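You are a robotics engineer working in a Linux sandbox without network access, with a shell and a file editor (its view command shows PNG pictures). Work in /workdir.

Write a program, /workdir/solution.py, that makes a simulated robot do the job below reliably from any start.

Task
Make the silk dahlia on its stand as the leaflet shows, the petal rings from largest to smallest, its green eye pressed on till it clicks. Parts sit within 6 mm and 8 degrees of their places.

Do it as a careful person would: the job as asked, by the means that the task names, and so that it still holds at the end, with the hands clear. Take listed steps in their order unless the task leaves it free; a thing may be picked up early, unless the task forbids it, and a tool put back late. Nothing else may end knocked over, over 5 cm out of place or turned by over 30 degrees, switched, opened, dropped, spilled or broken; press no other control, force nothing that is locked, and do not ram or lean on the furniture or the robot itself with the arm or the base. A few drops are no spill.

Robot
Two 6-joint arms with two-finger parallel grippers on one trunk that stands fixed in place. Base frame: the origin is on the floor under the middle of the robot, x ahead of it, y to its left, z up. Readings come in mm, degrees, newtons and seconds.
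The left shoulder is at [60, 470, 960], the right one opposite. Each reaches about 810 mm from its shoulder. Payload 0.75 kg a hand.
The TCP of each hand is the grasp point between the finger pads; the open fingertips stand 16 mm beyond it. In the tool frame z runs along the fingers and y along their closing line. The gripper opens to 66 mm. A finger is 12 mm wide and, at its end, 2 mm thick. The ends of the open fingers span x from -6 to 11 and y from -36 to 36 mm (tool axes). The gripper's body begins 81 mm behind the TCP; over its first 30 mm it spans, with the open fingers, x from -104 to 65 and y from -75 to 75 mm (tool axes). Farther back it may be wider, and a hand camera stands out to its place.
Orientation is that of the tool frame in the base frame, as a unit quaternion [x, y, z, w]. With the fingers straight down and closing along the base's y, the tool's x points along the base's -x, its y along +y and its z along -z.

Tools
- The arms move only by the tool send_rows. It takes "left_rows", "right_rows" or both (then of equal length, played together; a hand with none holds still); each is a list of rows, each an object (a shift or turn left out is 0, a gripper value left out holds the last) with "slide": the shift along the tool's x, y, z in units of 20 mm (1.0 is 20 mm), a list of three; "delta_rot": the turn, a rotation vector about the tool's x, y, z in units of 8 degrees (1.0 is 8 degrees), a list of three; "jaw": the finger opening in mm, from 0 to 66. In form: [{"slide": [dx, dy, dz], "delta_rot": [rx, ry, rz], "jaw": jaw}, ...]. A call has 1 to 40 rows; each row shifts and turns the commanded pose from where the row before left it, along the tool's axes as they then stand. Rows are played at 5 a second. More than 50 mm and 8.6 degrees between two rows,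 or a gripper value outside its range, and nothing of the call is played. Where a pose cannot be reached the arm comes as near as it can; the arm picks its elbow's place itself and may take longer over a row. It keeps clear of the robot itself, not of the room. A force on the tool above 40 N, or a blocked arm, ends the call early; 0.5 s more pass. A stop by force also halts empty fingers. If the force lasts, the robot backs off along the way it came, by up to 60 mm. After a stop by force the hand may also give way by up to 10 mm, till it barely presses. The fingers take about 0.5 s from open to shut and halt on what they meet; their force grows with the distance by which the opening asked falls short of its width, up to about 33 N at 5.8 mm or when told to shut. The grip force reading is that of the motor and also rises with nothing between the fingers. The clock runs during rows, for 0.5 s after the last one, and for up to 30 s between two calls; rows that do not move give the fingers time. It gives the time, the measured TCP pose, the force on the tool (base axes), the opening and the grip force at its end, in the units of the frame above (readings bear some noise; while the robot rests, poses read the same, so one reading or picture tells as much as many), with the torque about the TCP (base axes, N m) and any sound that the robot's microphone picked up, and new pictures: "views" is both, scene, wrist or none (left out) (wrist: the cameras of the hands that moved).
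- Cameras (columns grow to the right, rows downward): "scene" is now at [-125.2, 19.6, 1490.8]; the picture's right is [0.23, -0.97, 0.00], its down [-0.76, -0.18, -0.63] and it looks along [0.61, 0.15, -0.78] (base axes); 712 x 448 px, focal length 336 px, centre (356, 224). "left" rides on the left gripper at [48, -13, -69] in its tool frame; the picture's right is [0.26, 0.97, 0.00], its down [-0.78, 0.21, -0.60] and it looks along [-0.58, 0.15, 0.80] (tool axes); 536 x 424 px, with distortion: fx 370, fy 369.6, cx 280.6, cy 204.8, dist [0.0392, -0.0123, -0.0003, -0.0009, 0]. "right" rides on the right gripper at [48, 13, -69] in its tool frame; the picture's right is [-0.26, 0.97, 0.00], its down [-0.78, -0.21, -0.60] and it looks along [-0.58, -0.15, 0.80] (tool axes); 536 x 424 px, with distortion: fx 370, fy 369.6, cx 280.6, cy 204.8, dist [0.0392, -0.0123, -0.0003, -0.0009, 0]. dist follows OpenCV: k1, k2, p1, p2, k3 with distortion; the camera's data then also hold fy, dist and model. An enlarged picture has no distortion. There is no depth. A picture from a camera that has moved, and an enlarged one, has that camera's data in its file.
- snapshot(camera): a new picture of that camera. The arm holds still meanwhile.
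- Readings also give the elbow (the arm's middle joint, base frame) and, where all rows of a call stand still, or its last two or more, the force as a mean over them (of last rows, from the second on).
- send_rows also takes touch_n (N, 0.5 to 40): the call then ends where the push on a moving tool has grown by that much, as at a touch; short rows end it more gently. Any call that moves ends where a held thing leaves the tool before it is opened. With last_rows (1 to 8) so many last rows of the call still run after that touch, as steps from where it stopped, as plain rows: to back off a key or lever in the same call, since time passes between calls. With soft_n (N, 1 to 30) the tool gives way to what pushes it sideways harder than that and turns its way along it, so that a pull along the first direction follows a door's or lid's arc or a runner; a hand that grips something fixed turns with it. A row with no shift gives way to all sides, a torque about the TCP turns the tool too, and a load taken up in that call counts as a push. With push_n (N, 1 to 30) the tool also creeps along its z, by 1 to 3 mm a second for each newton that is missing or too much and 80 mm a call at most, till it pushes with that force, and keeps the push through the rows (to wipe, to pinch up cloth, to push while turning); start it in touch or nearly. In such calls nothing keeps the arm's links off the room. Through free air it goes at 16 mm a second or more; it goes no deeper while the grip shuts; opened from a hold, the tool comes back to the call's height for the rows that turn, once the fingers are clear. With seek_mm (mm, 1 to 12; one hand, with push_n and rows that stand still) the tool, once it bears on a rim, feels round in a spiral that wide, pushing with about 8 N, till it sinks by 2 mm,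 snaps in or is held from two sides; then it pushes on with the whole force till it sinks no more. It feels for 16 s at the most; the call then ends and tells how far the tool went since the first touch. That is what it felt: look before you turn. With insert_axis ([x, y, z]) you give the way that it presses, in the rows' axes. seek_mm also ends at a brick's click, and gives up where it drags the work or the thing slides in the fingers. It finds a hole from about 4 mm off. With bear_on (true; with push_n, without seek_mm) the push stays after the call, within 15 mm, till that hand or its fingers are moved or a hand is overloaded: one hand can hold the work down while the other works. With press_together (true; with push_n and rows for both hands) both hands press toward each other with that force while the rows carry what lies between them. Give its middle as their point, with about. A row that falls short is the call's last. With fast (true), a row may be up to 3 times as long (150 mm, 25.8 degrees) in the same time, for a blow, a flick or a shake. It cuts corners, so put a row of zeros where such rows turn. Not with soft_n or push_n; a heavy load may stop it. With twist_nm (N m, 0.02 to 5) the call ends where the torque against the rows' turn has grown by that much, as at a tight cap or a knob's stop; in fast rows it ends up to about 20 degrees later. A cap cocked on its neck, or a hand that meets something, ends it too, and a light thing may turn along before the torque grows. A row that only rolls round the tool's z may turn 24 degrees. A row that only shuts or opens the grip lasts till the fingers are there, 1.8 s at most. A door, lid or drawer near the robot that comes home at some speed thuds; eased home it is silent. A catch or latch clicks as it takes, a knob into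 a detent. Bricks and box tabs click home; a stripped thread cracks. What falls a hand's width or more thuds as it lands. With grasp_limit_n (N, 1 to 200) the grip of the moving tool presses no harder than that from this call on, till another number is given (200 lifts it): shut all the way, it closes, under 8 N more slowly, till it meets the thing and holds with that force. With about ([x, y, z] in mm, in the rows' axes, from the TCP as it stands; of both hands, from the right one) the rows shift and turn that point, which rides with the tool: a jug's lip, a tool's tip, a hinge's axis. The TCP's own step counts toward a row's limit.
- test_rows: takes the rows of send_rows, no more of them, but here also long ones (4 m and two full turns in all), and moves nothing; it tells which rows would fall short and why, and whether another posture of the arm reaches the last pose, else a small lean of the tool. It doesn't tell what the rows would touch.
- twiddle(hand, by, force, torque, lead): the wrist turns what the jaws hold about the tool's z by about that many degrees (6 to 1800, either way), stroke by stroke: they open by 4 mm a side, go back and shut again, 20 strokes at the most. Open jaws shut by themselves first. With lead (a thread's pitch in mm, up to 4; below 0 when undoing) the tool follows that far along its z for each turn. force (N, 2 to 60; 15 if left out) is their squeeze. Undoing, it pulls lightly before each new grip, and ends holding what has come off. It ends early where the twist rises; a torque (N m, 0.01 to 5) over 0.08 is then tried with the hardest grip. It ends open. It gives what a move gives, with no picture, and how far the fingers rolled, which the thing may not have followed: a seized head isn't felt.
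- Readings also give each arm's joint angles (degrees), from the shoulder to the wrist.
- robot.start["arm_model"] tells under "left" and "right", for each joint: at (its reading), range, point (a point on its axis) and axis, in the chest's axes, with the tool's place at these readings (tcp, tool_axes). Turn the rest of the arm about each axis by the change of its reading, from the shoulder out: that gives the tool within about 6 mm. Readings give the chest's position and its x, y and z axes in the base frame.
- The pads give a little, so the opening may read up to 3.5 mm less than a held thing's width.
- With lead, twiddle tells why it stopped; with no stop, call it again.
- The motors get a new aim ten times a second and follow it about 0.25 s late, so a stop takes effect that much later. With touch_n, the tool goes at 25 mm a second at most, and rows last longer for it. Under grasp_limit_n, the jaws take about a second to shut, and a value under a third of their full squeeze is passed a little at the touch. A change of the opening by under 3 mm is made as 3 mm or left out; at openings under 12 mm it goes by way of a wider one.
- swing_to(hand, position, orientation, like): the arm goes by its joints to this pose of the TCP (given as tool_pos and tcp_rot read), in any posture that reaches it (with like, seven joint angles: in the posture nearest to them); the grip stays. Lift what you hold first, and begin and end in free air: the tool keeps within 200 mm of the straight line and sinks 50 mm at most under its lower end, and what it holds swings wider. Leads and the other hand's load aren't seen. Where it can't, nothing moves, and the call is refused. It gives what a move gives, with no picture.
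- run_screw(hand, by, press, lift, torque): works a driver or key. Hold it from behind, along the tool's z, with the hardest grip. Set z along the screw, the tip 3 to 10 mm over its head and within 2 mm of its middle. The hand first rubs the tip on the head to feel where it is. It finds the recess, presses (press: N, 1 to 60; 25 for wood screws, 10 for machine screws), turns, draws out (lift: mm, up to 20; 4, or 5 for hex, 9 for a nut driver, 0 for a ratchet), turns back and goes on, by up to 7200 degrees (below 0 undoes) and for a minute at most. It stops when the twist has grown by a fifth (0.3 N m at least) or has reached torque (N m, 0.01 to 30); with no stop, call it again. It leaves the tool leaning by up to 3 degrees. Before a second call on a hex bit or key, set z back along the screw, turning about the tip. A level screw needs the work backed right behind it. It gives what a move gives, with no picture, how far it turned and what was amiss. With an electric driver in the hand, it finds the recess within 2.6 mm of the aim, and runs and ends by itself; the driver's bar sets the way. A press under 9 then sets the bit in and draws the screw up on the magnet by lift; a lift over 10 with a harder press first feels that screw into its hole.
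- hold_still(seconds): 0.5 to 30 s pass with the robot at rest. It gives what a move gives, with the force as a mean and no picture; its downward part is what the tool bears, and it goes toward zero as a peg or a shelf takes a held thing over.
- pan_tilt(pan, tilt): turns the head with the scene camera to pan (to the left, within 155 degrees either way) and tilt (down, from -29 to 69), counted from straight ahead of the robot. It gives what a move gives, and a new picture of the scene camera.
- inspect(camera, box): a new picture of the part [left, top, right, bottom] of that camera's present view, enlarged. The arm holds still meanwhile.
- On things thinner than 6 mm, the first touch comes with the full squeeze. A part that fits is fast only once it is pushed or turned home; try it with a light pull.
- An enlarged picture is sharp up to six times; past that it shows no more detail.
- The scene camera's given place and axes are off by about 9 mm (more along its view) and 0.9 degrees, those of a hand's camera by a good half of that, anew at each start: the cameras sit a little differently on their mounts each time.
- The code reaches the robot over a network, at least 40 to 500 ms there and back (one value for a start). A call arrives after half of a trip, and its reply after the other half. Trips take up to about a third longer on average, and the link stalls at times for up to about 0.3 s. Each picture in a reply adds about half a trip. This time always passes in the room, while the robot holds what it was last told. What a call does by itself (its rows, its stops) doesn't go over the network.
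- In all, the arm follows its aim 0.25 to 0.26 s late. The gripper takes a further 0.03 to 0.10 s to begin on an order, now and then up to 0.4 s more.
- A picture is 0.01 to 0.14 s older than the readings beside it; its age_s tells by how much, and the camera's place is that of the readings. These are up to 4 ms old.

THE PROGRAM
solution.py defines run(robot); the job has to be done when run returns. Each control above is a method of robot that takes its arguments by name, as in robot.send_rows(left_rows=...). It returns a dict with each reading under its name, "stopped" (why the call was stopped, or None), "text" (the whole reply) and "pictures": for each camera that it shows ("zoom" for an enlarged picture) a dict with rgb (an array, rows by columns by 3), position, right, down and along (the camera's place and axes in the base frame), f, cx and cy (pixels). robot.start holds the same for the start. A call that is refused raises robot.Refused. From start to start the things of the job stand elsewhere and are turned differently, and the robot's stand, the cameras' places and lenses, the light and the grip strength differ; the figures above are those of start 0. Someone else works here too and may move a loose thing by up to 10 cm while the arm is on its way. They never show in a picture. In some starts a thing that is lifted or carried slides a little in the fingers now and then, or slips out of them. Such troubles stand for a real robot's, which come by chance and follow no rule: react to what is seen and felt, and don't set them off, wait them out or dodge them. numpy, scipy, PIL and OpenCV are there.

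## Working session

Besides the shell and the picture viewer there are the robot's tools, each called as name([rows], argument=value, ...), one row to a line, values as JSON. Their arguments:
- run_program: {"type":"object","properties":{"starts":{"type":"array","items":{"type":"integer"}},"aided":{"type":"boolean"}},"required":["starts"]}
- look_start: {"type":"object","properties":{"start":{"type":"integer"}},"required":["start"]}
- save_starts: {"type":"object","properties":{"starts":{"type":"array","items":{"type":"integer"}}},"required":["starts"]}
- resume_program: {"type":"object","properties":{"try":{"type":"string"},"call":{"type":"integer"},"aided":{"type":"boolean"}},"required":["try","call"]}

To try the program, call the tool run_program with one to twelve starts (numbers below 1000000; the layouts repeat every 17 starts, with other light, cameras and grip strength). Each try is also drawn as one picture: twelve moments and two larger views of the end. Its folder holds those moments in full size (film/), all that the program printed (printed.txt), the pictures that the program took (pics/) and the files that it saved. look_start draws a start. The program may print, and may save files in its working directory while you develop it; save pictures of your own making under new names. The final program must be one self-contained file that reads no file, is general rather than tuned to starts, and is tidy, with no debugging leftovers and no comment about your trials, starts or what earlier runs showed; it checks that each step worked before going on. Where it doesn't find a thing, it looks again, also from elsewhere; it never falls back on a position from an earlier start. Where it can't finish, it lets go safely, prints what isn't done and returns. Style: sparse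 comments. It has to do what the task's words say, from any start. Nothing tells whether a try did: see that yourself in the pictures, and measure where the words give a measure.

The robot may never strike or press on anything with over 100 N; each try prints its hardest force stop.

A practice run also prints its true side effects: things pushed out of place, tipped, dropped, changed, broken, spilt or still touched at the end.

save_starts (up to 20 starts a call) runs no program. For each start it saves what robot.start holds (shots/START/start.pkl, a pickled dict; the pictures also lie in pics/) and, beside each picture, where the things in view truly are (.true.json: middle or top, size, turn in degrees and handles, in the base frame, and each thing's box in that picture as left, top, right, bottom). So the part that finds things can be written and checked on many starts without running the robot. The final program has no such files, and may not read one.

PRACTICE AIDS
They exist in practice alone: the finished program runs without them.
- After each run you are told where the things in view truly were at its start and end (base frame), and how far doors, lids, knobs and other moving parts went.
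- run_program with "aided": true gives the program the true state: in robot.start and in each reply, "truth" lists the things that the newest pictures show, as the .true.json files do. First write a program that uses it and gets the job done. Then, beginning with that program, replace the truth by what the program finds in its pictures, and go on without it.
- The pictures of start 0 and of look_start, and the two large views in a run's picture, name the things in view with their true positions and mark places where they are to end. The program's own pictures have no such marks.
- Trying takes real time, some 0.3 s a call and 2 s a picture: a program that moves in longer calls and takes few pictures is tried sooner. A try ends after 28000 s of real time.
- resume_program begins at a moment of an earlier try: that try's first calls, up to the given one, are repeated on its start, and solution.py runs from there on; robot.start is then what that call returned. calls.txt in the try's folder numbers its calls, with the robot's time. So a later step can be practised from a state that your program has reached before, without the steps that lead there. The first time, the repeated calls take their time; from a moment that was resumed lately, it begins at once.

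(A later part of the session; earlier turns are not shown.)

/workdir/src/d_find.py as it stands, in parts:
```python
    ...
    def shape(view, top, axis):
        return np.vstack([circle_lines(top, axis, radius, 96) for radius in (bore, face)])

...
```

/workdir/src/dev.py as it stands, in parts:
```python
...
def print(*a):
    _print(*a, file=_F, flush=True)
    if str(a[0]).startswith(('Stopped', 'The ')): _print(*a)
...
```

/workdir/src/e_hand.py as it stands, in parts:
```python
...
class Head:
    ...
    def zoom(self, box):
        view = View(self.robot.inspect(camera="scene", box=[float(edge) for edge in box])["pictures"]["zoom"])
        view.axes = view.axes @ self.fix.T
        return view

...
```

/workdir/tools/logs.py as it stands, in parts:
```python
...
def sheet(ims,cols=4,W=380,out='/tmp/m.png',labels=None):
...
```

```bash
cd /workdir && cat > tools/pics.py <<'E'
# pics.py RUN from to [cols] [W]: the program's hand pictures of a run without log
import sys,json; sys.path.insert(0,'/workdir/tools')
from logs import *
run,a,b=sys.argv[1],int(sys.argv[2]),int(sys.argv[3]); ims=[];lab=[]
for f in sorted(glob.glob(run+'/pics/*zoom.png'),key=lambda f:int(f.split('/')[-1].split('_')[0])):
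    n=int(f.split('/')[-1].split('_')[0]); im=cv2.imread(f)
    if a<=n<=b and im.shape[1]<600: ims.append(im[...,::-1]); lab.append(n)
cols=int(sys.argv[4]) if len(sys.argv)>4 else 8
sheet(ims,cols,1400//cols,labels=lab); print(len(ims))
E
awk '$2>640 && $2<900' runs/063_start152/calls.txt | awk '{printf "%s:%d%s ", $1, $2, substr($4,1,1)}'; python3 tools/pics.py runs/063_start152 395 530
```

```text
364:643s 365:645s 366:645i 367:646s 368:647s 369:648s 370:649s 371:650s 372:651s 373:652s 374:654s 375:654i 376:657s 377:657i 378:666s 379:670s 380:671s 381:672s 382:674s 383:675s 384:676s 385:678s 386:679s 387:687s 388:687i 389:687i 390:688i 391:688i 392:688i 393:688i 394:694s 395:695i 396:698s 397:698i 398:704s 399:708s 400:708i 401:712s 402:712i 403:718s 404:722s 405:722i 406:725s 407:725i 408:731s 409:735s 410:735i 411:739s 412:739i 413:748s 414:751s 415:751i 416:757s 417:757i 418:758i 419:761s 420:761i 421:761i 422:762i 423:763s 424:764s 425:766s 426:767s 427:768s 428:769s 429:771s 430:774s 431:774i 432:774i 433:774i 434:774i 435:775i 436:775i 437:786s 438:788s 439:788i 440:788i 441:792s 442:792i 443:793i 444:797s 445:797i 446:797i 447:798i 448:806s 449:808s 450:808i 451:810s 452:811s 453:812s 454:813s 455:814s 456:815s 457:816s 458:817s 459:819s 460:819i 461:821s 462:821i 463:830s 464:834s 465:835s 466:836s 467:838s 468:839s 469:840s 470:842s 471:843s 472:852s 473:854s 474:854i 475:854i 476:854i 477:854i 478:854i 479:855i 480:861s 481:861i 482:865s 483:865i 484:865i 485:870s 486:875s 487:875i 488:878s 489:879i 490:879i 491:885s 492:889s 493:889i 494:893s 495:893i 496:893i 497:898s 35
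```

View /tmp/m.png

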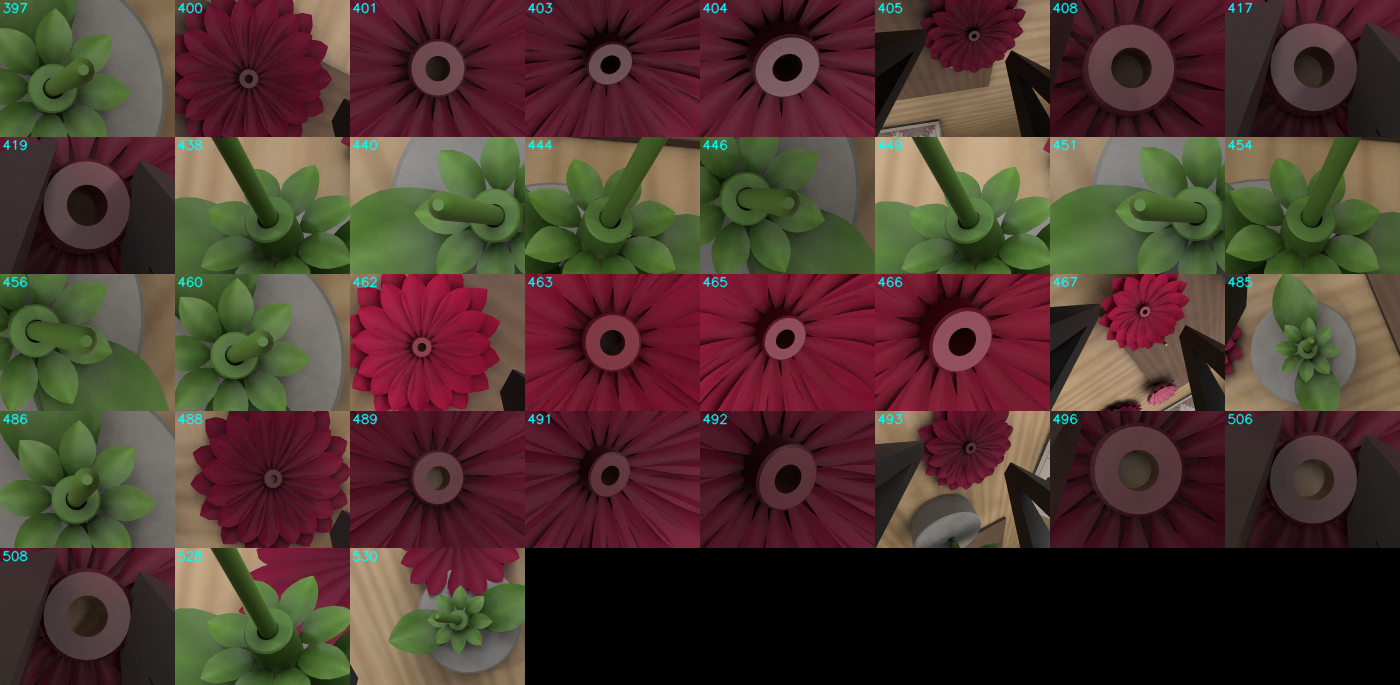

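```bash
cd /workdir && python3 tools/pics.py runs/063_start152 531 900 12
```

```text
107
```

View /tmp/m.png

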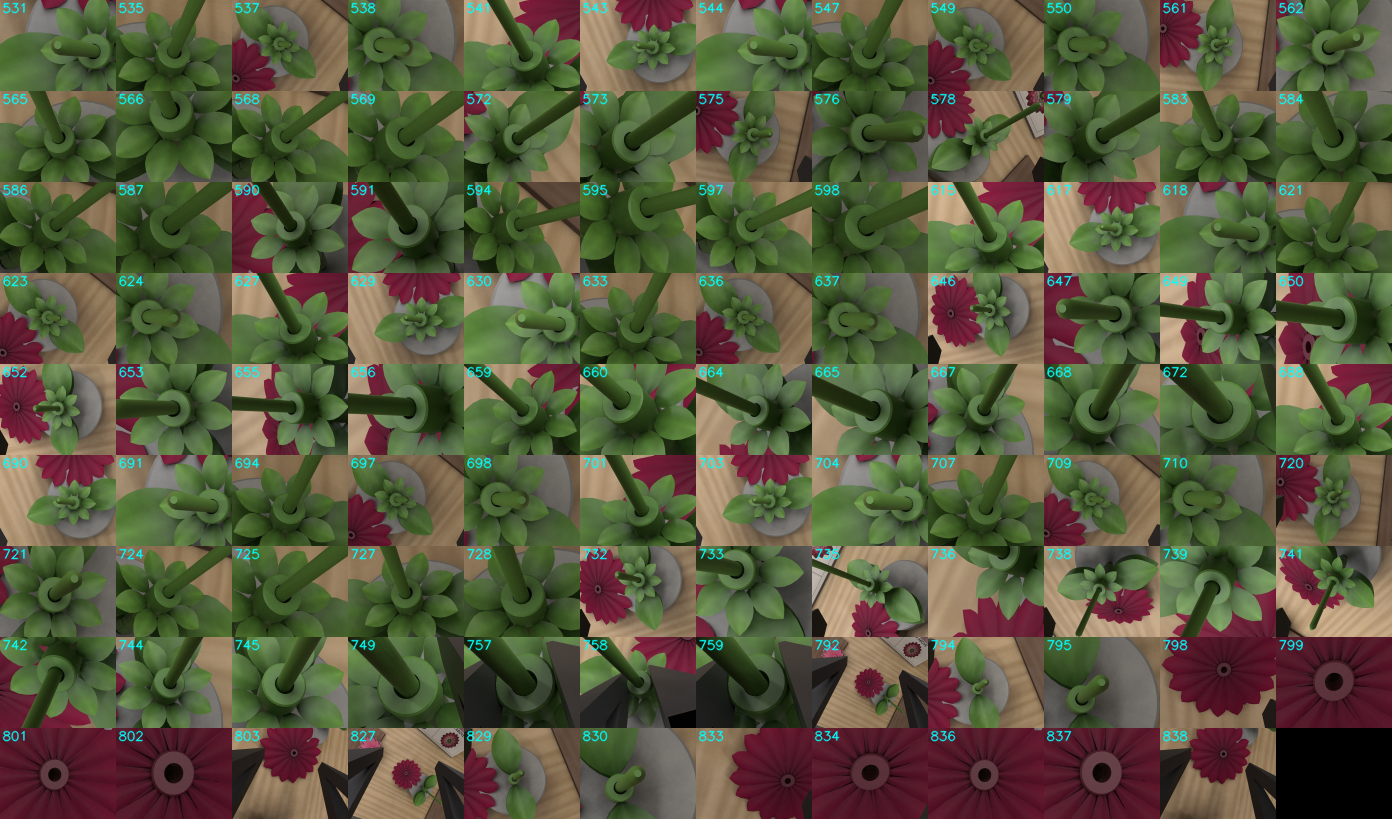

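```bash
cd /workdir && wc -l src/*.py && cat src/g_job.py
```

```text
   309 src/a_motion.py
    90 src/b_plan.py
   131 src/c_view.py
   268 src/d_find.py
    55 src/dev.py
   155 src/e_hand.py
   204 src/f_table.py
   834 src/g_job.py
  2046 total


TRIES = 8
PRESS = 26


class Part:
    """A loose part. Depths count down from the top of its hub; `outside` is the depth of a grip round the whole of it."""

    def __init__(self, name, colour, size, length, face=6.4, rim=0, lean=60, outside=None):
        self.name, self.colour, self.size, self.length, self.face, self.rim = name, colour, size, length, face, rim
        self.leans = np.arange(lean, -1, -3)
        self.outside = outside is not None
        self.depth = outside if self.outside else 6.1 if length < 10 else 7.7
        self.width = size if self.outside else 13
        self.jaw = min(size + 12, 66) if self.outside else 22
        self.place, self.seen_axis, self.leaves = None, None, np.zeros(3)
        self.tried, self.ruled_out, self.too_small = [], [], []

    def doubts(self, place):
        return sum(norm(place - out) < 20 for out in self.ruled_out)

    def grip_point(self, hand):
        return hand.tip - ([2, 0, 1.5] if self.colour in ("leaf", "lime") else [0, 0, 2] if self.outside else [4.6, 0, 0.8])


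def leaflet_parts():
    return [Part("first leaf collar", "leaf", 124, 18, face=5.9, lean=65),
            Part("second leaf collar", "leaf", 124, 18, face=5.9, lean=65),
            Part("calyx", "green", 48, 12, lean=50),
            Part("124 mm ring", "pink", 124, 9, rim=3, lean=44),
            Part("110 mm ring", "pink", 110, 9, rim=11, lean=44),
            Part("96 mm ring", "pink", 96, 9, rim=15, lean=39),
            Part("82 mm ring", "pink", 82, 9, rim=17, lean=33),
            Part("62 mm ring", "pink", 62, 9, rim=19, outside=-11),
            Part("48 mm ring", "cream", 48, 9, rim=15, outside=-8),
            Part("stamen crown", "yellow", 30, 9, face=8.55, rim=5, outside=-1),
            Part("eye", "lime", 16, 14, outside=4.7)]


class Job:
    def __init__(self, robot):
        self.robot = robot
        self.setbacks = Trouble, robot.Refused, ValueError, cv2.error  # the last two from a fit to a useless picture
        self.hands = [Hand(robot, name) for name in HANDS]
        self.stem, self.parts = Part("stem", "green", 13, STEM_LENGTH), leaflet_parts()
        self.crown, self.eye = self.parts[-2:]
        self.loose = [self.stem, *self.parts]
        self.head = self.table = self.tabletop = self.stand = self.block = self.tip = self.leaves = self.offered = None
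        self.walls, self.tries = [], 0
        self.aligned = self.stem_taken = self.clicked = False

    def other(self, hand):
        return self.hands[hand is self.hands[0]]

    def seat(self, part):
        """How far below the stem's tip the top of a part belongs."""
        return KNOB - sum(below.length for below in self.parts[:self.parts.index(part) + 1])

    def flower(self):
        """The stand and what is on it as posts: x, y, radius, top."""
        posts = [] if self.stand is None else [(*self.stand[:2], 52, self.stand[2])]
        if self.tip is not None:
            posts.append((*self.tip[:2], 6, self.tip[2] + 5))
            posts += [(*self.tip[:2], part.size / 2 + 2, self.tip[2] - self.seat(part) + part.rim)
                      for part in self.parts if part not in self.loose]
        return posts

    def holder(self, doubt=0):
        """The block that the stem comes in, as posts."""
        posts = [] if self.block is None else [(*self.block[:2], 22, self.block[2])]
        return posts if self.stem.place is None else [*posts, (*self.stem.place[:2], 8 + doubt, self.stem.place[2])]

    def others(self, part):
        """The other loose parts, as posts."""
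        return [(*other.place[:2], min(other.size / 2, 50), other.place[2] + other.rim)
                for other in self.parts if other in self.loose and other is not part and other.place is not None]

    def posts(self):
        return self.walls + self.flower() + self.holder(12 if self.aligned else 45)

    def take_stock(self, table, parts):
        """Give these parts their places, where the map shows them."""
        table.open &= self.tabletop & ~table.covered(self.walls)
        if self.stand is None:
            self.stand = table.stand(np.r_[np.mean(AREA, 1), STAND_TOP], 700)
        table.open &= ~table.covered([(x, y, radius + 5, top + 5) for x, y, radius, top in self.flower()])
        if self.stem in parts:
            self.stem.place = tip = table.standing_stem()
            if self.stem_taken and (tip is None or min(norm((tip - hole)[:2]) for hole in (self.block, self.stand)) > 30):
                self.stem.place = table.lying_stem()
            elif tip is not None and not self.stem_taken:
                self.block = tip - UP * 146
        known = [(*part.place[:2], part.size / 3, part.place[2]) for part in self.parts if part.place is not None]
        table.open &= ~table.covered(known)
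        for part, places in table.find([part for part in parts if part is not self.stem], self.holder()).items():
            places = [place for place in places if all(other.place is None or other.colour not in ("leaf", "green")
                                                       or norm(other.place - place) > 20 for other in self.parts)]
            part.place = min(places, key=part.doubts, default=None)

    def survey(self):
        """Find the things on the table with the head's camera."""
        hand = min(self.hands, key=lambda hand: hand.p[2])
        self.go(hand, hand.parking())
        self.robot.tag = 'survey'  # dev
        table = self.table = Table(self.head.tiles())
        self.robot.snapshot(camera='scene'); self.robot.tag = None  # dev
        if self.tip is None:
            self.tabletop, self.walls = table.top(), table.leaflet()
        self.stand = self.stand if self.aligned else None
        old = [part.place for part in self.loose]  # dev
        for part in self.loose:
            part.place = None
        self.take_stock(table, [part for part in self.loose if all(hand.load is not part for hand in self.hands)])
        for part, o in zip(self.loose, old):  # dev
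            if part.place is None or o is not None and norm(o - part.place) > 25: note('SURVEY', part.name, o, part.place)

    def follow_stand(self):
        """Where the head's camera shows the stand elsewhere, a hand's camera decides."""
        seen = self.table.stand(self.stand, 130)
        if seen is not None and norm(seen - self.stand) > 10:
            what, old = ("stand's hole", self.stand) if self.tip is None else ("stem's tip", self.tip)
            hand = min(self.hands, key=lambda hand: (hand.load is not None, norm(seen - hand.shoulder)))
            self.face(hand, old + seen - self.stand, 220, 40)
            shift = self.sight_level(hand, what, old + seen - self.stand, 45) - old
            note('NOTE stand moved', seen - self.stand, shift)
            if norm(shift) > 7:
                self.stand, self.tip = self.stand + shift, None if self.tip is None else self.tip + shift
                self.survey()

    def search(self, found):
        """Look over the table with the hands' cameras till something is found."""
        for x, y in ((600, 90), (380, 130), (560, 400), (380, 400)):
            for hand in self.hands:
                if found():
                    return
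                spot = np.array([x, y * hand.side, TABLE])
                note('NOTE search', spot)
                try:
                    self.face(hand, spot, 340, 35)
                except Trouble:
                    continue
                missing = [part for part in self.loose if part.place is None and all(h.load is not part for h in self.hands)]
                self.take_stock(Table([hand.look(spot, 400)]), missing)

    def search_flower(self, part):
        """Look for a part that has fallen into the flower; gives the hand to take it out."""
        for hand in self.hands[::1 if self.tries % 2 else -1]:
            part.place = self.tip - UP * (self.seat(part) - 12)
            try:
                part.place, axis = self.locate(hand, part)
            except Trouble:
                continue
            note('NOTE in flower', part.place - self.tip, axis)
            facing = sorted(self.hands, key=lambda hand: angle(axis, hand.shoulder - part.place))
            return facing[self.tries % 3 == 0]
        part.place = None

    def need(self, part):
        """Find a part; gives the hand to take it, the farther one where the nearer doesn't serve."""
        if part.place is None:
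            self.survey()
        if part is self.offered and (part.place is None or part.doubts(part.place)):
            hand = self.search_flower(part)
            if hand:
                return hand
        self.search(lambda: part.place is not None)
        if part.place is None:
            raise Trouble(f"the {part.name} is not to be seen")
        near, far = sorted(self.hands, key=lambda hand: norm(part.place - hand.shoulder))
        serves = self.tries % 4 != 3 and self.can_place(near, part)
        return near if serves or norm((part.place - far.shoulder)[:2]) > 690 else far

    def go(self, hand, q, **options):
        other = self.other(hand)
        if norm(other.q - other.parking()) > 8:
            other.follow(route(other, other.parking(), self.posts() + shadow(hand), other.load_balls()))
        hand.follow(route(hand, q, self.posts(), hand.load_balls()), **options)

    def rate(self, hand, spots, point, R, load=NOTHING):
        """The cost of bringing a point of the tool to each of the spots, for many tool axes."""
        rated = [rate_poses(hand, spot - R @ point, R, self.posts(), load) for spot in spots]
        rolls = np.array([q[:, 5] for q, _ in rated])
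        return np.max([cost for _, cost in rated], 0) + np.ptp(rolls, 0) / 20 + np.abs(rolls[0]) / 150

    def stance(self, hand, spots, point, R, extra=0.0, load=NOTHING):
        cost = self.rate(hand, spots, point, R, load) + extra
        if np.isinf(cost.min()):
            raise Trouble(f"a place is out of the {hand.hand} hand's reach")
        return R[np.argmin(cost)]

    def face(self, hand, target, distance, lean=23, axis=UP):
        """Bring the hand's camera before the target; at a lean of 23 it looks along the axis."""
        point = hand.before_camera(distance)
        R, leans = leanings(axis, np.arange(-12, 64, 5))
        extra = np.abs(leans - lean) / 4 + norm(hand.ik(target - R @ point, R) - hand.q) / 100
        R = self.stance(hand, [target], point, R, extra, OPEN_FINGERS)
        self.go(hand, hand.ik(target - R @ point, R), jaw=None if hand.load else 60, rest=2)

    def sight(self, hand, what, guess, spread, axis=UP):
        """Find a feature of the stem or the stand, first in a wide picture if need be."""
        shape, detail, least, fits = FEATURES[what]
        if spread > 10:
            guess = find_shape(hand.look(guess, spread + 6), guess, [axis], shape, detail, spread, fits)[0]
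        view = hand.look(guess, 9)
        point, _, share = find_shape(view, guess, [axis], shape, detail, min(spread, 10), fits)
        if share < 0.8: note('   sight', what, point, 'share %.2f' % share)
        if share < least - 0.15 * (hand.load is self.stem):
            raise Trouble(f"the {what} is not where it was expected")
        return view, point

    def sight_level(self, hand, what, guess, spread):
        """A feature's place from one view, where its height is known."""
        view, point = self.sight(hand, what, guess, spread)
        return view.on_plane(view.project(point), guess)

    def measure(self, hand, what, guess, spread, distance=140):
        """A feature's place from two views."""
        rays = []
        for lean in (48, 20):
            self.face(hand, guess, distance, lean)
            view, guess = self.sight(hand, what, guess, spread)
            rays.append((view.eye, guess - view.eye))
            spread = 6
        return crossing(rays)[0] if angle(rays[0][1], rays[1][1]) > 12 else guess

    def outline(self, hand, part):
        """The top and axis of the crown or the stem, however it lies, from its outline in slanting views."""
        planes = []
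        for way in unit(UP + heading(hand.q[0] + np.array([180, 300, 60, 120, 240, 0]))):
            if len(planes) < 3:
                try:
                    self.face(hand, part.place, 160 + part.length / 2, axis=way)
                except Trouble:
                    continue
                found = outline_planes(hand.look(part.place, 50 + part.length / 2), part.colour, part.place)
                planes += [found] * (len(found) > 5)
        if len(planes) > 1:
            top, axis, off = fit_outline(np.vstack(planes), PROFILES[part.colour], part.place)
            note('outline', len(planes), top, axis, 'off %.2f' % off)
            if off < 0.4 + part.length / 100:
                return top, axis
        part.ruled_out.append(part.place)
        raise Trouble(f"the {part.name} is not where it was seen")

    def calibrate(self, hand):
        """Learn the arm's and its camera's errors by looking at one hub from many postures."""
        hand.forget()
        self.need(self.stem)
        near = sorted((part for part in self.parts[2:9] if part.place is not None),
                      key=lambda part: abs(norm(part.place[:2] - hand.shoulder[:2]) - 470))
        if not near:
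            raise Trouble("no petal ring is to be seen")
        part = near[self.tries % min(len(near), 3)]
        spot, biases, misses = part.place, [], 0
        for q in viewing_poses(hand, spot, self.posts(), 11):
            self.go(hand, q, jaw=60, rest=3)
            poses, mark = self.hub(hand, part, spot, UP, 35 if hand.sightings else 55 + 5 * self.tries, 45)
            biases.append(hand.view.bias)
            misses = 0 if mark > 0.6 else misses + 1
            if misses == 3:
                break
            if not misses:
                spot, scatter = hand.fit_errors(poses[0][0])
        note('calibrated', hand.hand, part.name, len(hand.sightings), hand.zero, 'scatter %.2f' % scatter if hand.sightings else '')
        if len(hand.sightings) < 8 or scatter > 1.0:
            raise Trouble(f"the {part.name} did not serve to calibrate the {hand.hand} arm")
        hand.bias = np.median(biases, 0)
        self.go(hand, PARK + [0, 0, 0, 0, -15, 0])
        hand.find_fingertips()

    def align(self):
        """Both arms see the stand's hole; their distances to it tell what their waists are off by."""
        self.search(lambda: self.stand is not None)
        if self.stand is None:
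            raise Trouble("the stand is not to be seen")
        seen = [self.measure(hand, "stand's hole", self.stand, 48 + 4 * self.tries) for hand in self.hands]
        if norm(self.measure(self.hands[0], "stand's hole", seen[0], 6) - seen[0]) > 4:
            raise Trouble("the stand has moved")
        ways = np.array([np.cross(UP, point - hand.shoulder)[:2] for point, hand in zip(seen, self.hands)])
< truncated lines 291-546 >
... - R @ point, R), jaw=crown.jaw)
        hand.move(grip + UP * 28 - R @ point, R, 8)
        hand.reach_for(grip, point, 18, -UP)
        note('turn crown', hand.at(point) - grip, 'lean %.0f' % lean_of(axis @ R))
        hand.unload()
        hand.grip(0, grasp_limit_n=15)
        hand.load, hand.held, crown.place = crown, ((top - hand.p) @ hand.R, axis @ hand.R), None
        if hand.width < 10:
            raise Trouble("the stamen crown is not in the fingers")
        self.back_off(hand)
        crown.place = self.set_down(hand)
        self.back_off(hand)

    def well_held(self, hand):
        """The pads have to cover enough of a hub or the eye, but not reach down to where the stamens will be."""
        part, (top, axis) = hand.load, hand.held
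        if part.outside and part is not self.eye or abs(lean_of(axis)) > 75:
            return True
        covered, reached = hand.tip[2] - top[2], (top - hand.tip + [5, 0, 0]) @ axis
        note('   covered %.1f reached %.1f' % (covered, reached))
        leeway = self.tries / 2
        return covered > 2.8 - leeway and (reached < 10 + leeway if part is self.eye else reached > 5.3 - leeway)

    def pick(self, hand, part):
        for _ in range(4 * (part is self.crown and part.place[2] < STAND_TOP)):
            top, axis = self.outline(hand, part)
            self.offered, part.place = None, top
            if axis[2] > 0.55:
                break
            self.turn_crown(hand, top, axis)
        top, axis = self.locate(hand, part)
        if top[2] < STAND_TOP:
            self.offered = None
        if not self.offered and part.colour == "pink" and part.size > 62:
            if petal_span(hand.look(top, 80), top + 0.7 * part.rim * axis, axis) < part.size - 15:
                part.too_small.append(part.place)
                raise Trouble(f"a smaller ring lies where the {part.name} was expected")
        way = self.grasp(hand, part, top, axis)
        hand.move(hand.p + unit(UP - way) * 28, step=8, rest=2)
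        self.in_hand(hand)

    def in_hand(self, hand):
        """Measure how the part sits in the fingers; gives the lower end of its bore, and its axis."""
        part, (top, axis) = hand.load, hand.held
        if hand.width < 0.6 * part.width:
            raise Trouble(f"the {part.name} is not in the fingers")
        poses, mark = self.hub(hand, part, hand.at(top), hand.R @ axis, 6, 28)
        if mark < 0.4:
            poses, mark = self.hub(hand, part, hand.at(top), hand.R @ axis, 16, 28 if part is self.eye else 56)
        if mark < 0.4:
            raise Trouble(f"the {part.name} sits badly in the fingers")
        seen, seen_axis = min(poses, key=lambda pose: angle(pose[1], hand.R @ axis))
        sight, square = unit(seen - hand.view.eye) @ hand.R, part is self.eye or not part.outside
        seen_axis, earlier = seen_axis @ hand.R, part.seen_axis
        held = (seen - hand.p) @ hand.R, likely_axis(seen_axis, sight, axis, 0.015 if part is self.eye else 0.006, square)
        if part is self.eye:
            likely = unit(seen_axis + earlier) if earlier is not None and angle(seen_axis, earlier) < 3 else held[1]
            held, part.seen_axis = (held[0] + 5 * (likely - seen_axis), likely), seen_axis
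        note('in hand', held[0], 'moved %.1f turned %.1f' % (norm(held[0] - top), angle(held[1], axis)), 'lean %.1f side %.1f' % (lean_of(held[1]), np.degrees(held[1][1])), 'seen %.1f %.1f' % (lean_of(seen_axis), np.degrees(seen_axis[1])), 'mark %.2f' % mark, hand.width)
        hand.held = held
        return held[0] - held[1] * part.length, held[1]

    def bring_over(self, hand, part):
        """Carry the held part to just above the stem's tip; gives the lower end of its bore."""
        for tilt in (3.5, 4, 5, 6) if part is self.eye else (6, 6, 6):
            top, axis = hand.held
            end = top - axis * part.length
            R = leanings(UP, [lean_of(axis)])[0]
            R = R @ turn_onto(axis, R[0].T @ UP)
            extra = self.askew(R @ part.leaves) if part.colour == "leaf" else 0.0
            R = self.stance(hand, [self.tip + UP * 40, self.tip - UP * 12], end, R, extra)
            if part.colour == "leaf" and self.leaves is not None: note('askew', angle(R @ part.leaves, self.leaves))
            self.go(hand, hand.ik(self.tip + UP * 40 - R @ end, R), rest=2)
            end, now = self.in_hand(hand)
            if angle(now, axis) < 8:
                R = turn_onto(R @ now, UP) @ R
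                hand.move(self.tip + UP * 22 - R @ end, R, 6)
                hand.lower(self.tip, end, [15, 10, 7, 5])
                end, now = self.in_hand(hand)
                if angle(hand.R @ now, UP) < tilt:
                    hand.hover(self.tip, end, 3.5, 0.5)
                    return end
        raise Trouble(f"the {part.name} doesn't keep still in the fingers")

    def slide_on(self, hand, part, end):
        """Lower the part along the stem, and let it go once the tip shows through it."""
        if not hand.sink(self.tip, end, 3):
            return False
        least = part.length + (-2 if part is self.crown else 1)
        deep = least if part.outside else min(45, self.seat(part) + part.length - 8)
        hand.lower(self.tip, end, np.linspace(-5, -deep, int(deep / 7) + 2)[1:])
        through = hand.sink(self.tip, end, least)
        share = find_shape(hand.look(self.tip, 9), self.tip, [UP], tip_lines, 0.14, 6, is_green)[2]
        note('down', hand.at(end) - self.tip, hand.force, 'share %.2f' % share)
        return through and share > 0.55

    def press_on(self, hand, part, end):
        """Push the eye till it clicks; False if it lands beside the tip. If it jams, it is left on the tip."""
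        hand.heard_click = False
        try:
            hand.sink(self.tip, end, 1.5)
            for _ in range(25):
                depth = (self.tip - hand.at(end))[2]
                if hand.heard_click or hand.force[2] > (PRESS if depth > 3 else 14):
                    break
                hand.creep(self.tip - UP * (depth + 3), end, within=0.8 if depth > 2.5 else 5)
        finally:
            self.clicked = hand.heard_click
        note('pressed', hand.at(end) - self.tip, hand.force)
        if depth > 5 and not self.clicked:
            hand.move(hand.p + UP * (depth - 5))
        return self.clicked or depth > 3.5

    def press_again(self):
        """Take a new grip on the eye where it sits on the tip."""
        hand = min(self.hands, key=lambda hand: self.placing_costs(hand, self.eye)[1].min())
        self.eye.place = self.tip + UP * 9
        self.grasp(hand, self.eye, self.locate(hand, self.eye)[0], UP)
        end = self.in_hand(hand)[0]
        self.tip = np.r_[hand.at(end)[:2], self.tip[2]]
        self.press_on(hand, self.eye, end)
        self.let_go(hand, end)

    def is_on(self, part):
        """Whether the part's top shows on the stem at the height where it belongs."""
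        def hub_lines(view, top, axis):
            return np.vstack([circle_lines(top, axis, radius, 96) for radius in (3, part.face)])

        axis = unit(self.tip - self.stand + UP * 17)
        top = self.tip - axis * (-4 if part is self.eye else self.seat(part))
        for hand in sorted(self.hands, key=lambda hand: norm(hand.p - top)) * 2:
            self.face(hand, top, 170, 55)
            if part is self.eye:
                poses, share = self.eye_pose(hand, top, UP, 6, 14)
                seen = poses[0][0]
            else:
                seen, _, share = find_shape(hand.look(top, 18), top, [UP], hub_lines, 0.4, 12, tilt=1)
            seen, miss = crossing([(hand.view.eye, seen - hand.view.eye), (top, axis)])
            note('top', part.name, 'dz %.1f miss %.1f share %.2f' % (seen[2] - top[2], miss, share))
            aside, low, high = (4, -8, 14) if part is self.eye else (2, -part.length / 2, 7)
            if share > (0.6 if part.outside else 0.42) and miss < aside and low < seen[2] - top[2] < high:
                if part is self.parts[0]:
                    self.leaves = find_leaves(hand.look(top, 55), top, UP)
                return True
            if part is not self.eye:
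                with contextlib.suppress(Trouble):
                    self.face(hand, self.tip, 130)
                    self.sight_tip(hand)
        return False

    def put_on(self, part):
        if not (part is self.offered and self.is_on(part)):
            self.thread(self.need(part), part)
        elif part is self.eye and not self.clicked:
            self.press_again()
        if part is self.eye and not self.clicked:
            raise Trouble("the eye has not clicked")
        if not self.is_on(part):
            raise Trouble(f"the {part.name} is not seen in its place")
        self.loose.remove(part)
        self.offered = None

    def thread(self, hand, part):
        direct = self.can_place(hand, part) and part.place[2] < STAND_TOP
        if direct:
            self.find_tip(hand, part)
        self.pick(hand, part)
        if not (direct and -20 < lean_of(hand.held[1]) < 75):
            raise Trouble(f"the {part.name} has to be taken anew")
        self.offered = part
        for _ in range(4):
            end = self.bring_over(hand, part)
            if (self.press_on if part is self.eye else self.slide_on)(hand, part, end):
                break
            note('MISS', hand.at(end) - self.tip, hand.force)
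            hand.look(hand.at(hand.held[0]), 12)
            hand.move(hand.p + UP * (self.tip[2] + 25 - hand.at(end)[2]), step=8)
            self.face(self.other(hand), self.tip, 130)
            self.sight_tip(self.other(hand))
        else:
            raise Trouble(f"the {part.name} doesn't go on the stem")
        self.let_go(hand, end)

    def let_go(self, hand, end):
        """Open only a little, so that no finger catches in the petals, and rise over the tip."""
        part = hand.load
        hand.release(max(hand.width, part.width) + {self.eye: 4, self.crown: 3}.get(part, 6))
        if part is self.eye:
            hand.move(hand.p + UP * 14 - unit(across(hand.R[:, 0], UP)) * 14, step=5)
        hand.move(hand.p + UP * (self.tip[2] + 30 - hand.at(end)[2]), step=12)

    def resting_pose(self, hand, middle):
        """A free spot for the middle of the held part and tool axes that set it near upright; the stem is laid flat."""
        part, (top, axis) = hand.load, hand.held
        R = leanings(UP, np.arange(-80, 81, 2))[0][::3]
        rim = np.vstack([circle(top + axis * part.rim, axis, part.size / 2), circle(top - axis * part.length, axis, 8)])
        lifts = UP * -((rim - middle) @ R[:, 2].T).min(0)[:, None]
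        tilts = np.abs(angle(R @ axis, UP) - 90 * (part is self.stem))
        hands = [hand] if self.can_place(hand, part) else self.hands
        best = np.inf, None, None
        spots = self.table.free_spots(hands, max(part.size, part.length) / 2, self.others(part), self.posts())
        for rank, spot in enumerate(spots):
            if rank / 2 > best[0]:
                break
            outward = (R @ axis) @ unit(across(spot - hand.shoulder, UP))
            cost = self.rate(hand, [spot + lifts, spot + lifts + UP * 40], middle, R)
            cost += tilts / 2 + 30 * np.maximum(outward + 0.2, 0) + rank / 2
            if cost.min() < best[0]:
                best = cost.min(), spot + lifts[np.argmin(cost)], R[np.argmin(cost)]
        if np.isinf(best[0]):
            raise Trouble(f"there is no room to put the {part.name} down")
        return best[1:]

    def set_down(self, hand):
        middle = hand.held[0] - hand.held[1] * hand.load.length / 2
        spot, R = self.resting_pose(hand, middle)
        note('set down', hand.load.name, spot, 'tilt %.0f' % angle(R @ hand.held[1], UP))
        self.go(hand, hand.ik(spot + UP * 45 - R @ middle, R))
        hand.move(spot + UP * 15 - R @ middle, R, 8)
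        hand.lower(spot, middle, [10, 6, 3, 1, 0, -1, -2])
        hand.release(min(hand.width + 14, 66))
        self.offered = None
        return spot

    def back_off(self, hand):
        """Go straight up, over the stem's tip if that is near."""
        fingers = hand.at(hand.tip)
        near = self.tip is not None and norm((fingers - self.tip)[:2]) < 70
        try:
            hand.rise(np.clip(self.tip[2] + 40 - fingers[2], 35, 90) if near else 35)
        except Trouble:
            hand.move(hand.p - heading(hand.q[0]) * 40, step=10)

    def come_free(self, hand):
        """Back off; fingers that are empty, or have shut on the stem or the fixed eye, open first."""
        hand.grip(None)
        at_stem = self.tip is not None and norm((hand.at(hand.tip) - self.tip)[:2]) < 25
        if hand.width < (7 if at_stem else 2) or hand.load is self.eye and self.clicked:
            hand.load = None
        if not hand.load:
            hand.grip(max(hand.width, 22))
        self.back_off(hand)

    def recover(self):
        for hand in self.hands:
            self.come_free(hand)
            if hand.load and hand.load is not self.stem:
                self.set_down(hand)
                self.back_off(hand)
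        self.survey()
        if self.aligned:
            self.follow_stand()

    def attempt(self, step, *args):
        print('==', step.__name__, [getattr(a, 'name', None) or a.hand for a in args])  # dev
        for self.tries in range(TRIES):
            try:
                if self.tries:
                    self.recover()
                return step(*args)
            except self.setbacks as trouble:
                reason = trouble
                note('TROUBLE', trouble if isinstance(trouble, Trouble) else _tb.format_exc())
        raise Trouble(reason)

    def work(self):
        for hand in self.hands:
            with contextlib.suppress(self.robot.Refused):
                hand.swing(PARK)
        self.head = Head(self.robot)
        self.attempt(self.survey)
        for hand in self.hands:
            self.attempt(self.calibrate, hand)
        self.attempt(self.align)
        self.attempt(self.set_stem)
        for part in self.parts:
            self.attempt(self.put_on, part)

    def put_away(self, hand):
        """Put down what the hand still holds, and take it away."""
        for _ in range(4):
            with contextlib.suppress(*self.setbacks):
                self.come_free(hand)
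                if hand.load:
                    self.set_down(hand)
                    self.back_off(hand)
                return hand.follow(route(hand, PARK, self.posts(), hand.load_balls()))
        print(f"The {hand.hand} hand could not be put away.")


def run(robot):
    job = Job(robot)
    try:
        job.work()
    except job.setbacks as trouble:
        print(f"Stopped, as {trouble}. Not in place: {', '.join(part.name for part in job.loose)}.")
    finally:
        for hand in sorted(job.hands, key=lambda hand: hand.load is None):
            job.put_away(hand)
```

```bash
cd /workdir; cat tools/drop.py; cat tools/sub.py; cat build.sh final.sh
```

```text
import random as _random
_follow = Arm.follow
_doomed = set(_random.sample(range(12), 2))
_names = ["stem"] + [p.name for p in leaflet_parts()]
def follow(self, path, jaw=None, **options):
    part = getattr(self, 'load', None)
    if part and _names.index(part.name) in _doomed and len(path) > 6 and norm(self.fk(np.array(path)[-1])[0] - self.p) > 90:
        _doomed.discard(_names.index(part.name))
        k = _random.randint(1, len(path))
        _follow(self, path[:k], jaw)
        note('NOTE DROP', part.name, self.p)
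        self.grip(min(self.width + 9, 66)); self.grip(0)
        raise Trouble("test drop")
    return _follow(self, path, jaw, **options)
Arm.follow = follow
def sub(f,a,b):
    f='/workdir/src/'+f
    s=open(f).read(); assert s.count(a)==1,(f,a,s.count(a)); open(f,'w').write(s.replace(a,b))
#!/bin/bash
# dev build: build.sh [run part]
cd /workdir; cat src/[a-y]_*.py "$@" src/dev.py > solution.py; python3 -m py_compile solution.py
#!/bin/bash
# final build: no dev lines
cd /workdir; cat src/[a-y]_*.py | grep -v -E '^\s*(if .*: )?note\(|# dev$' > solution.py; python3 -m py_compile solution.py && grep -n -E "note|print\(" solution.py; wc solution.py
```

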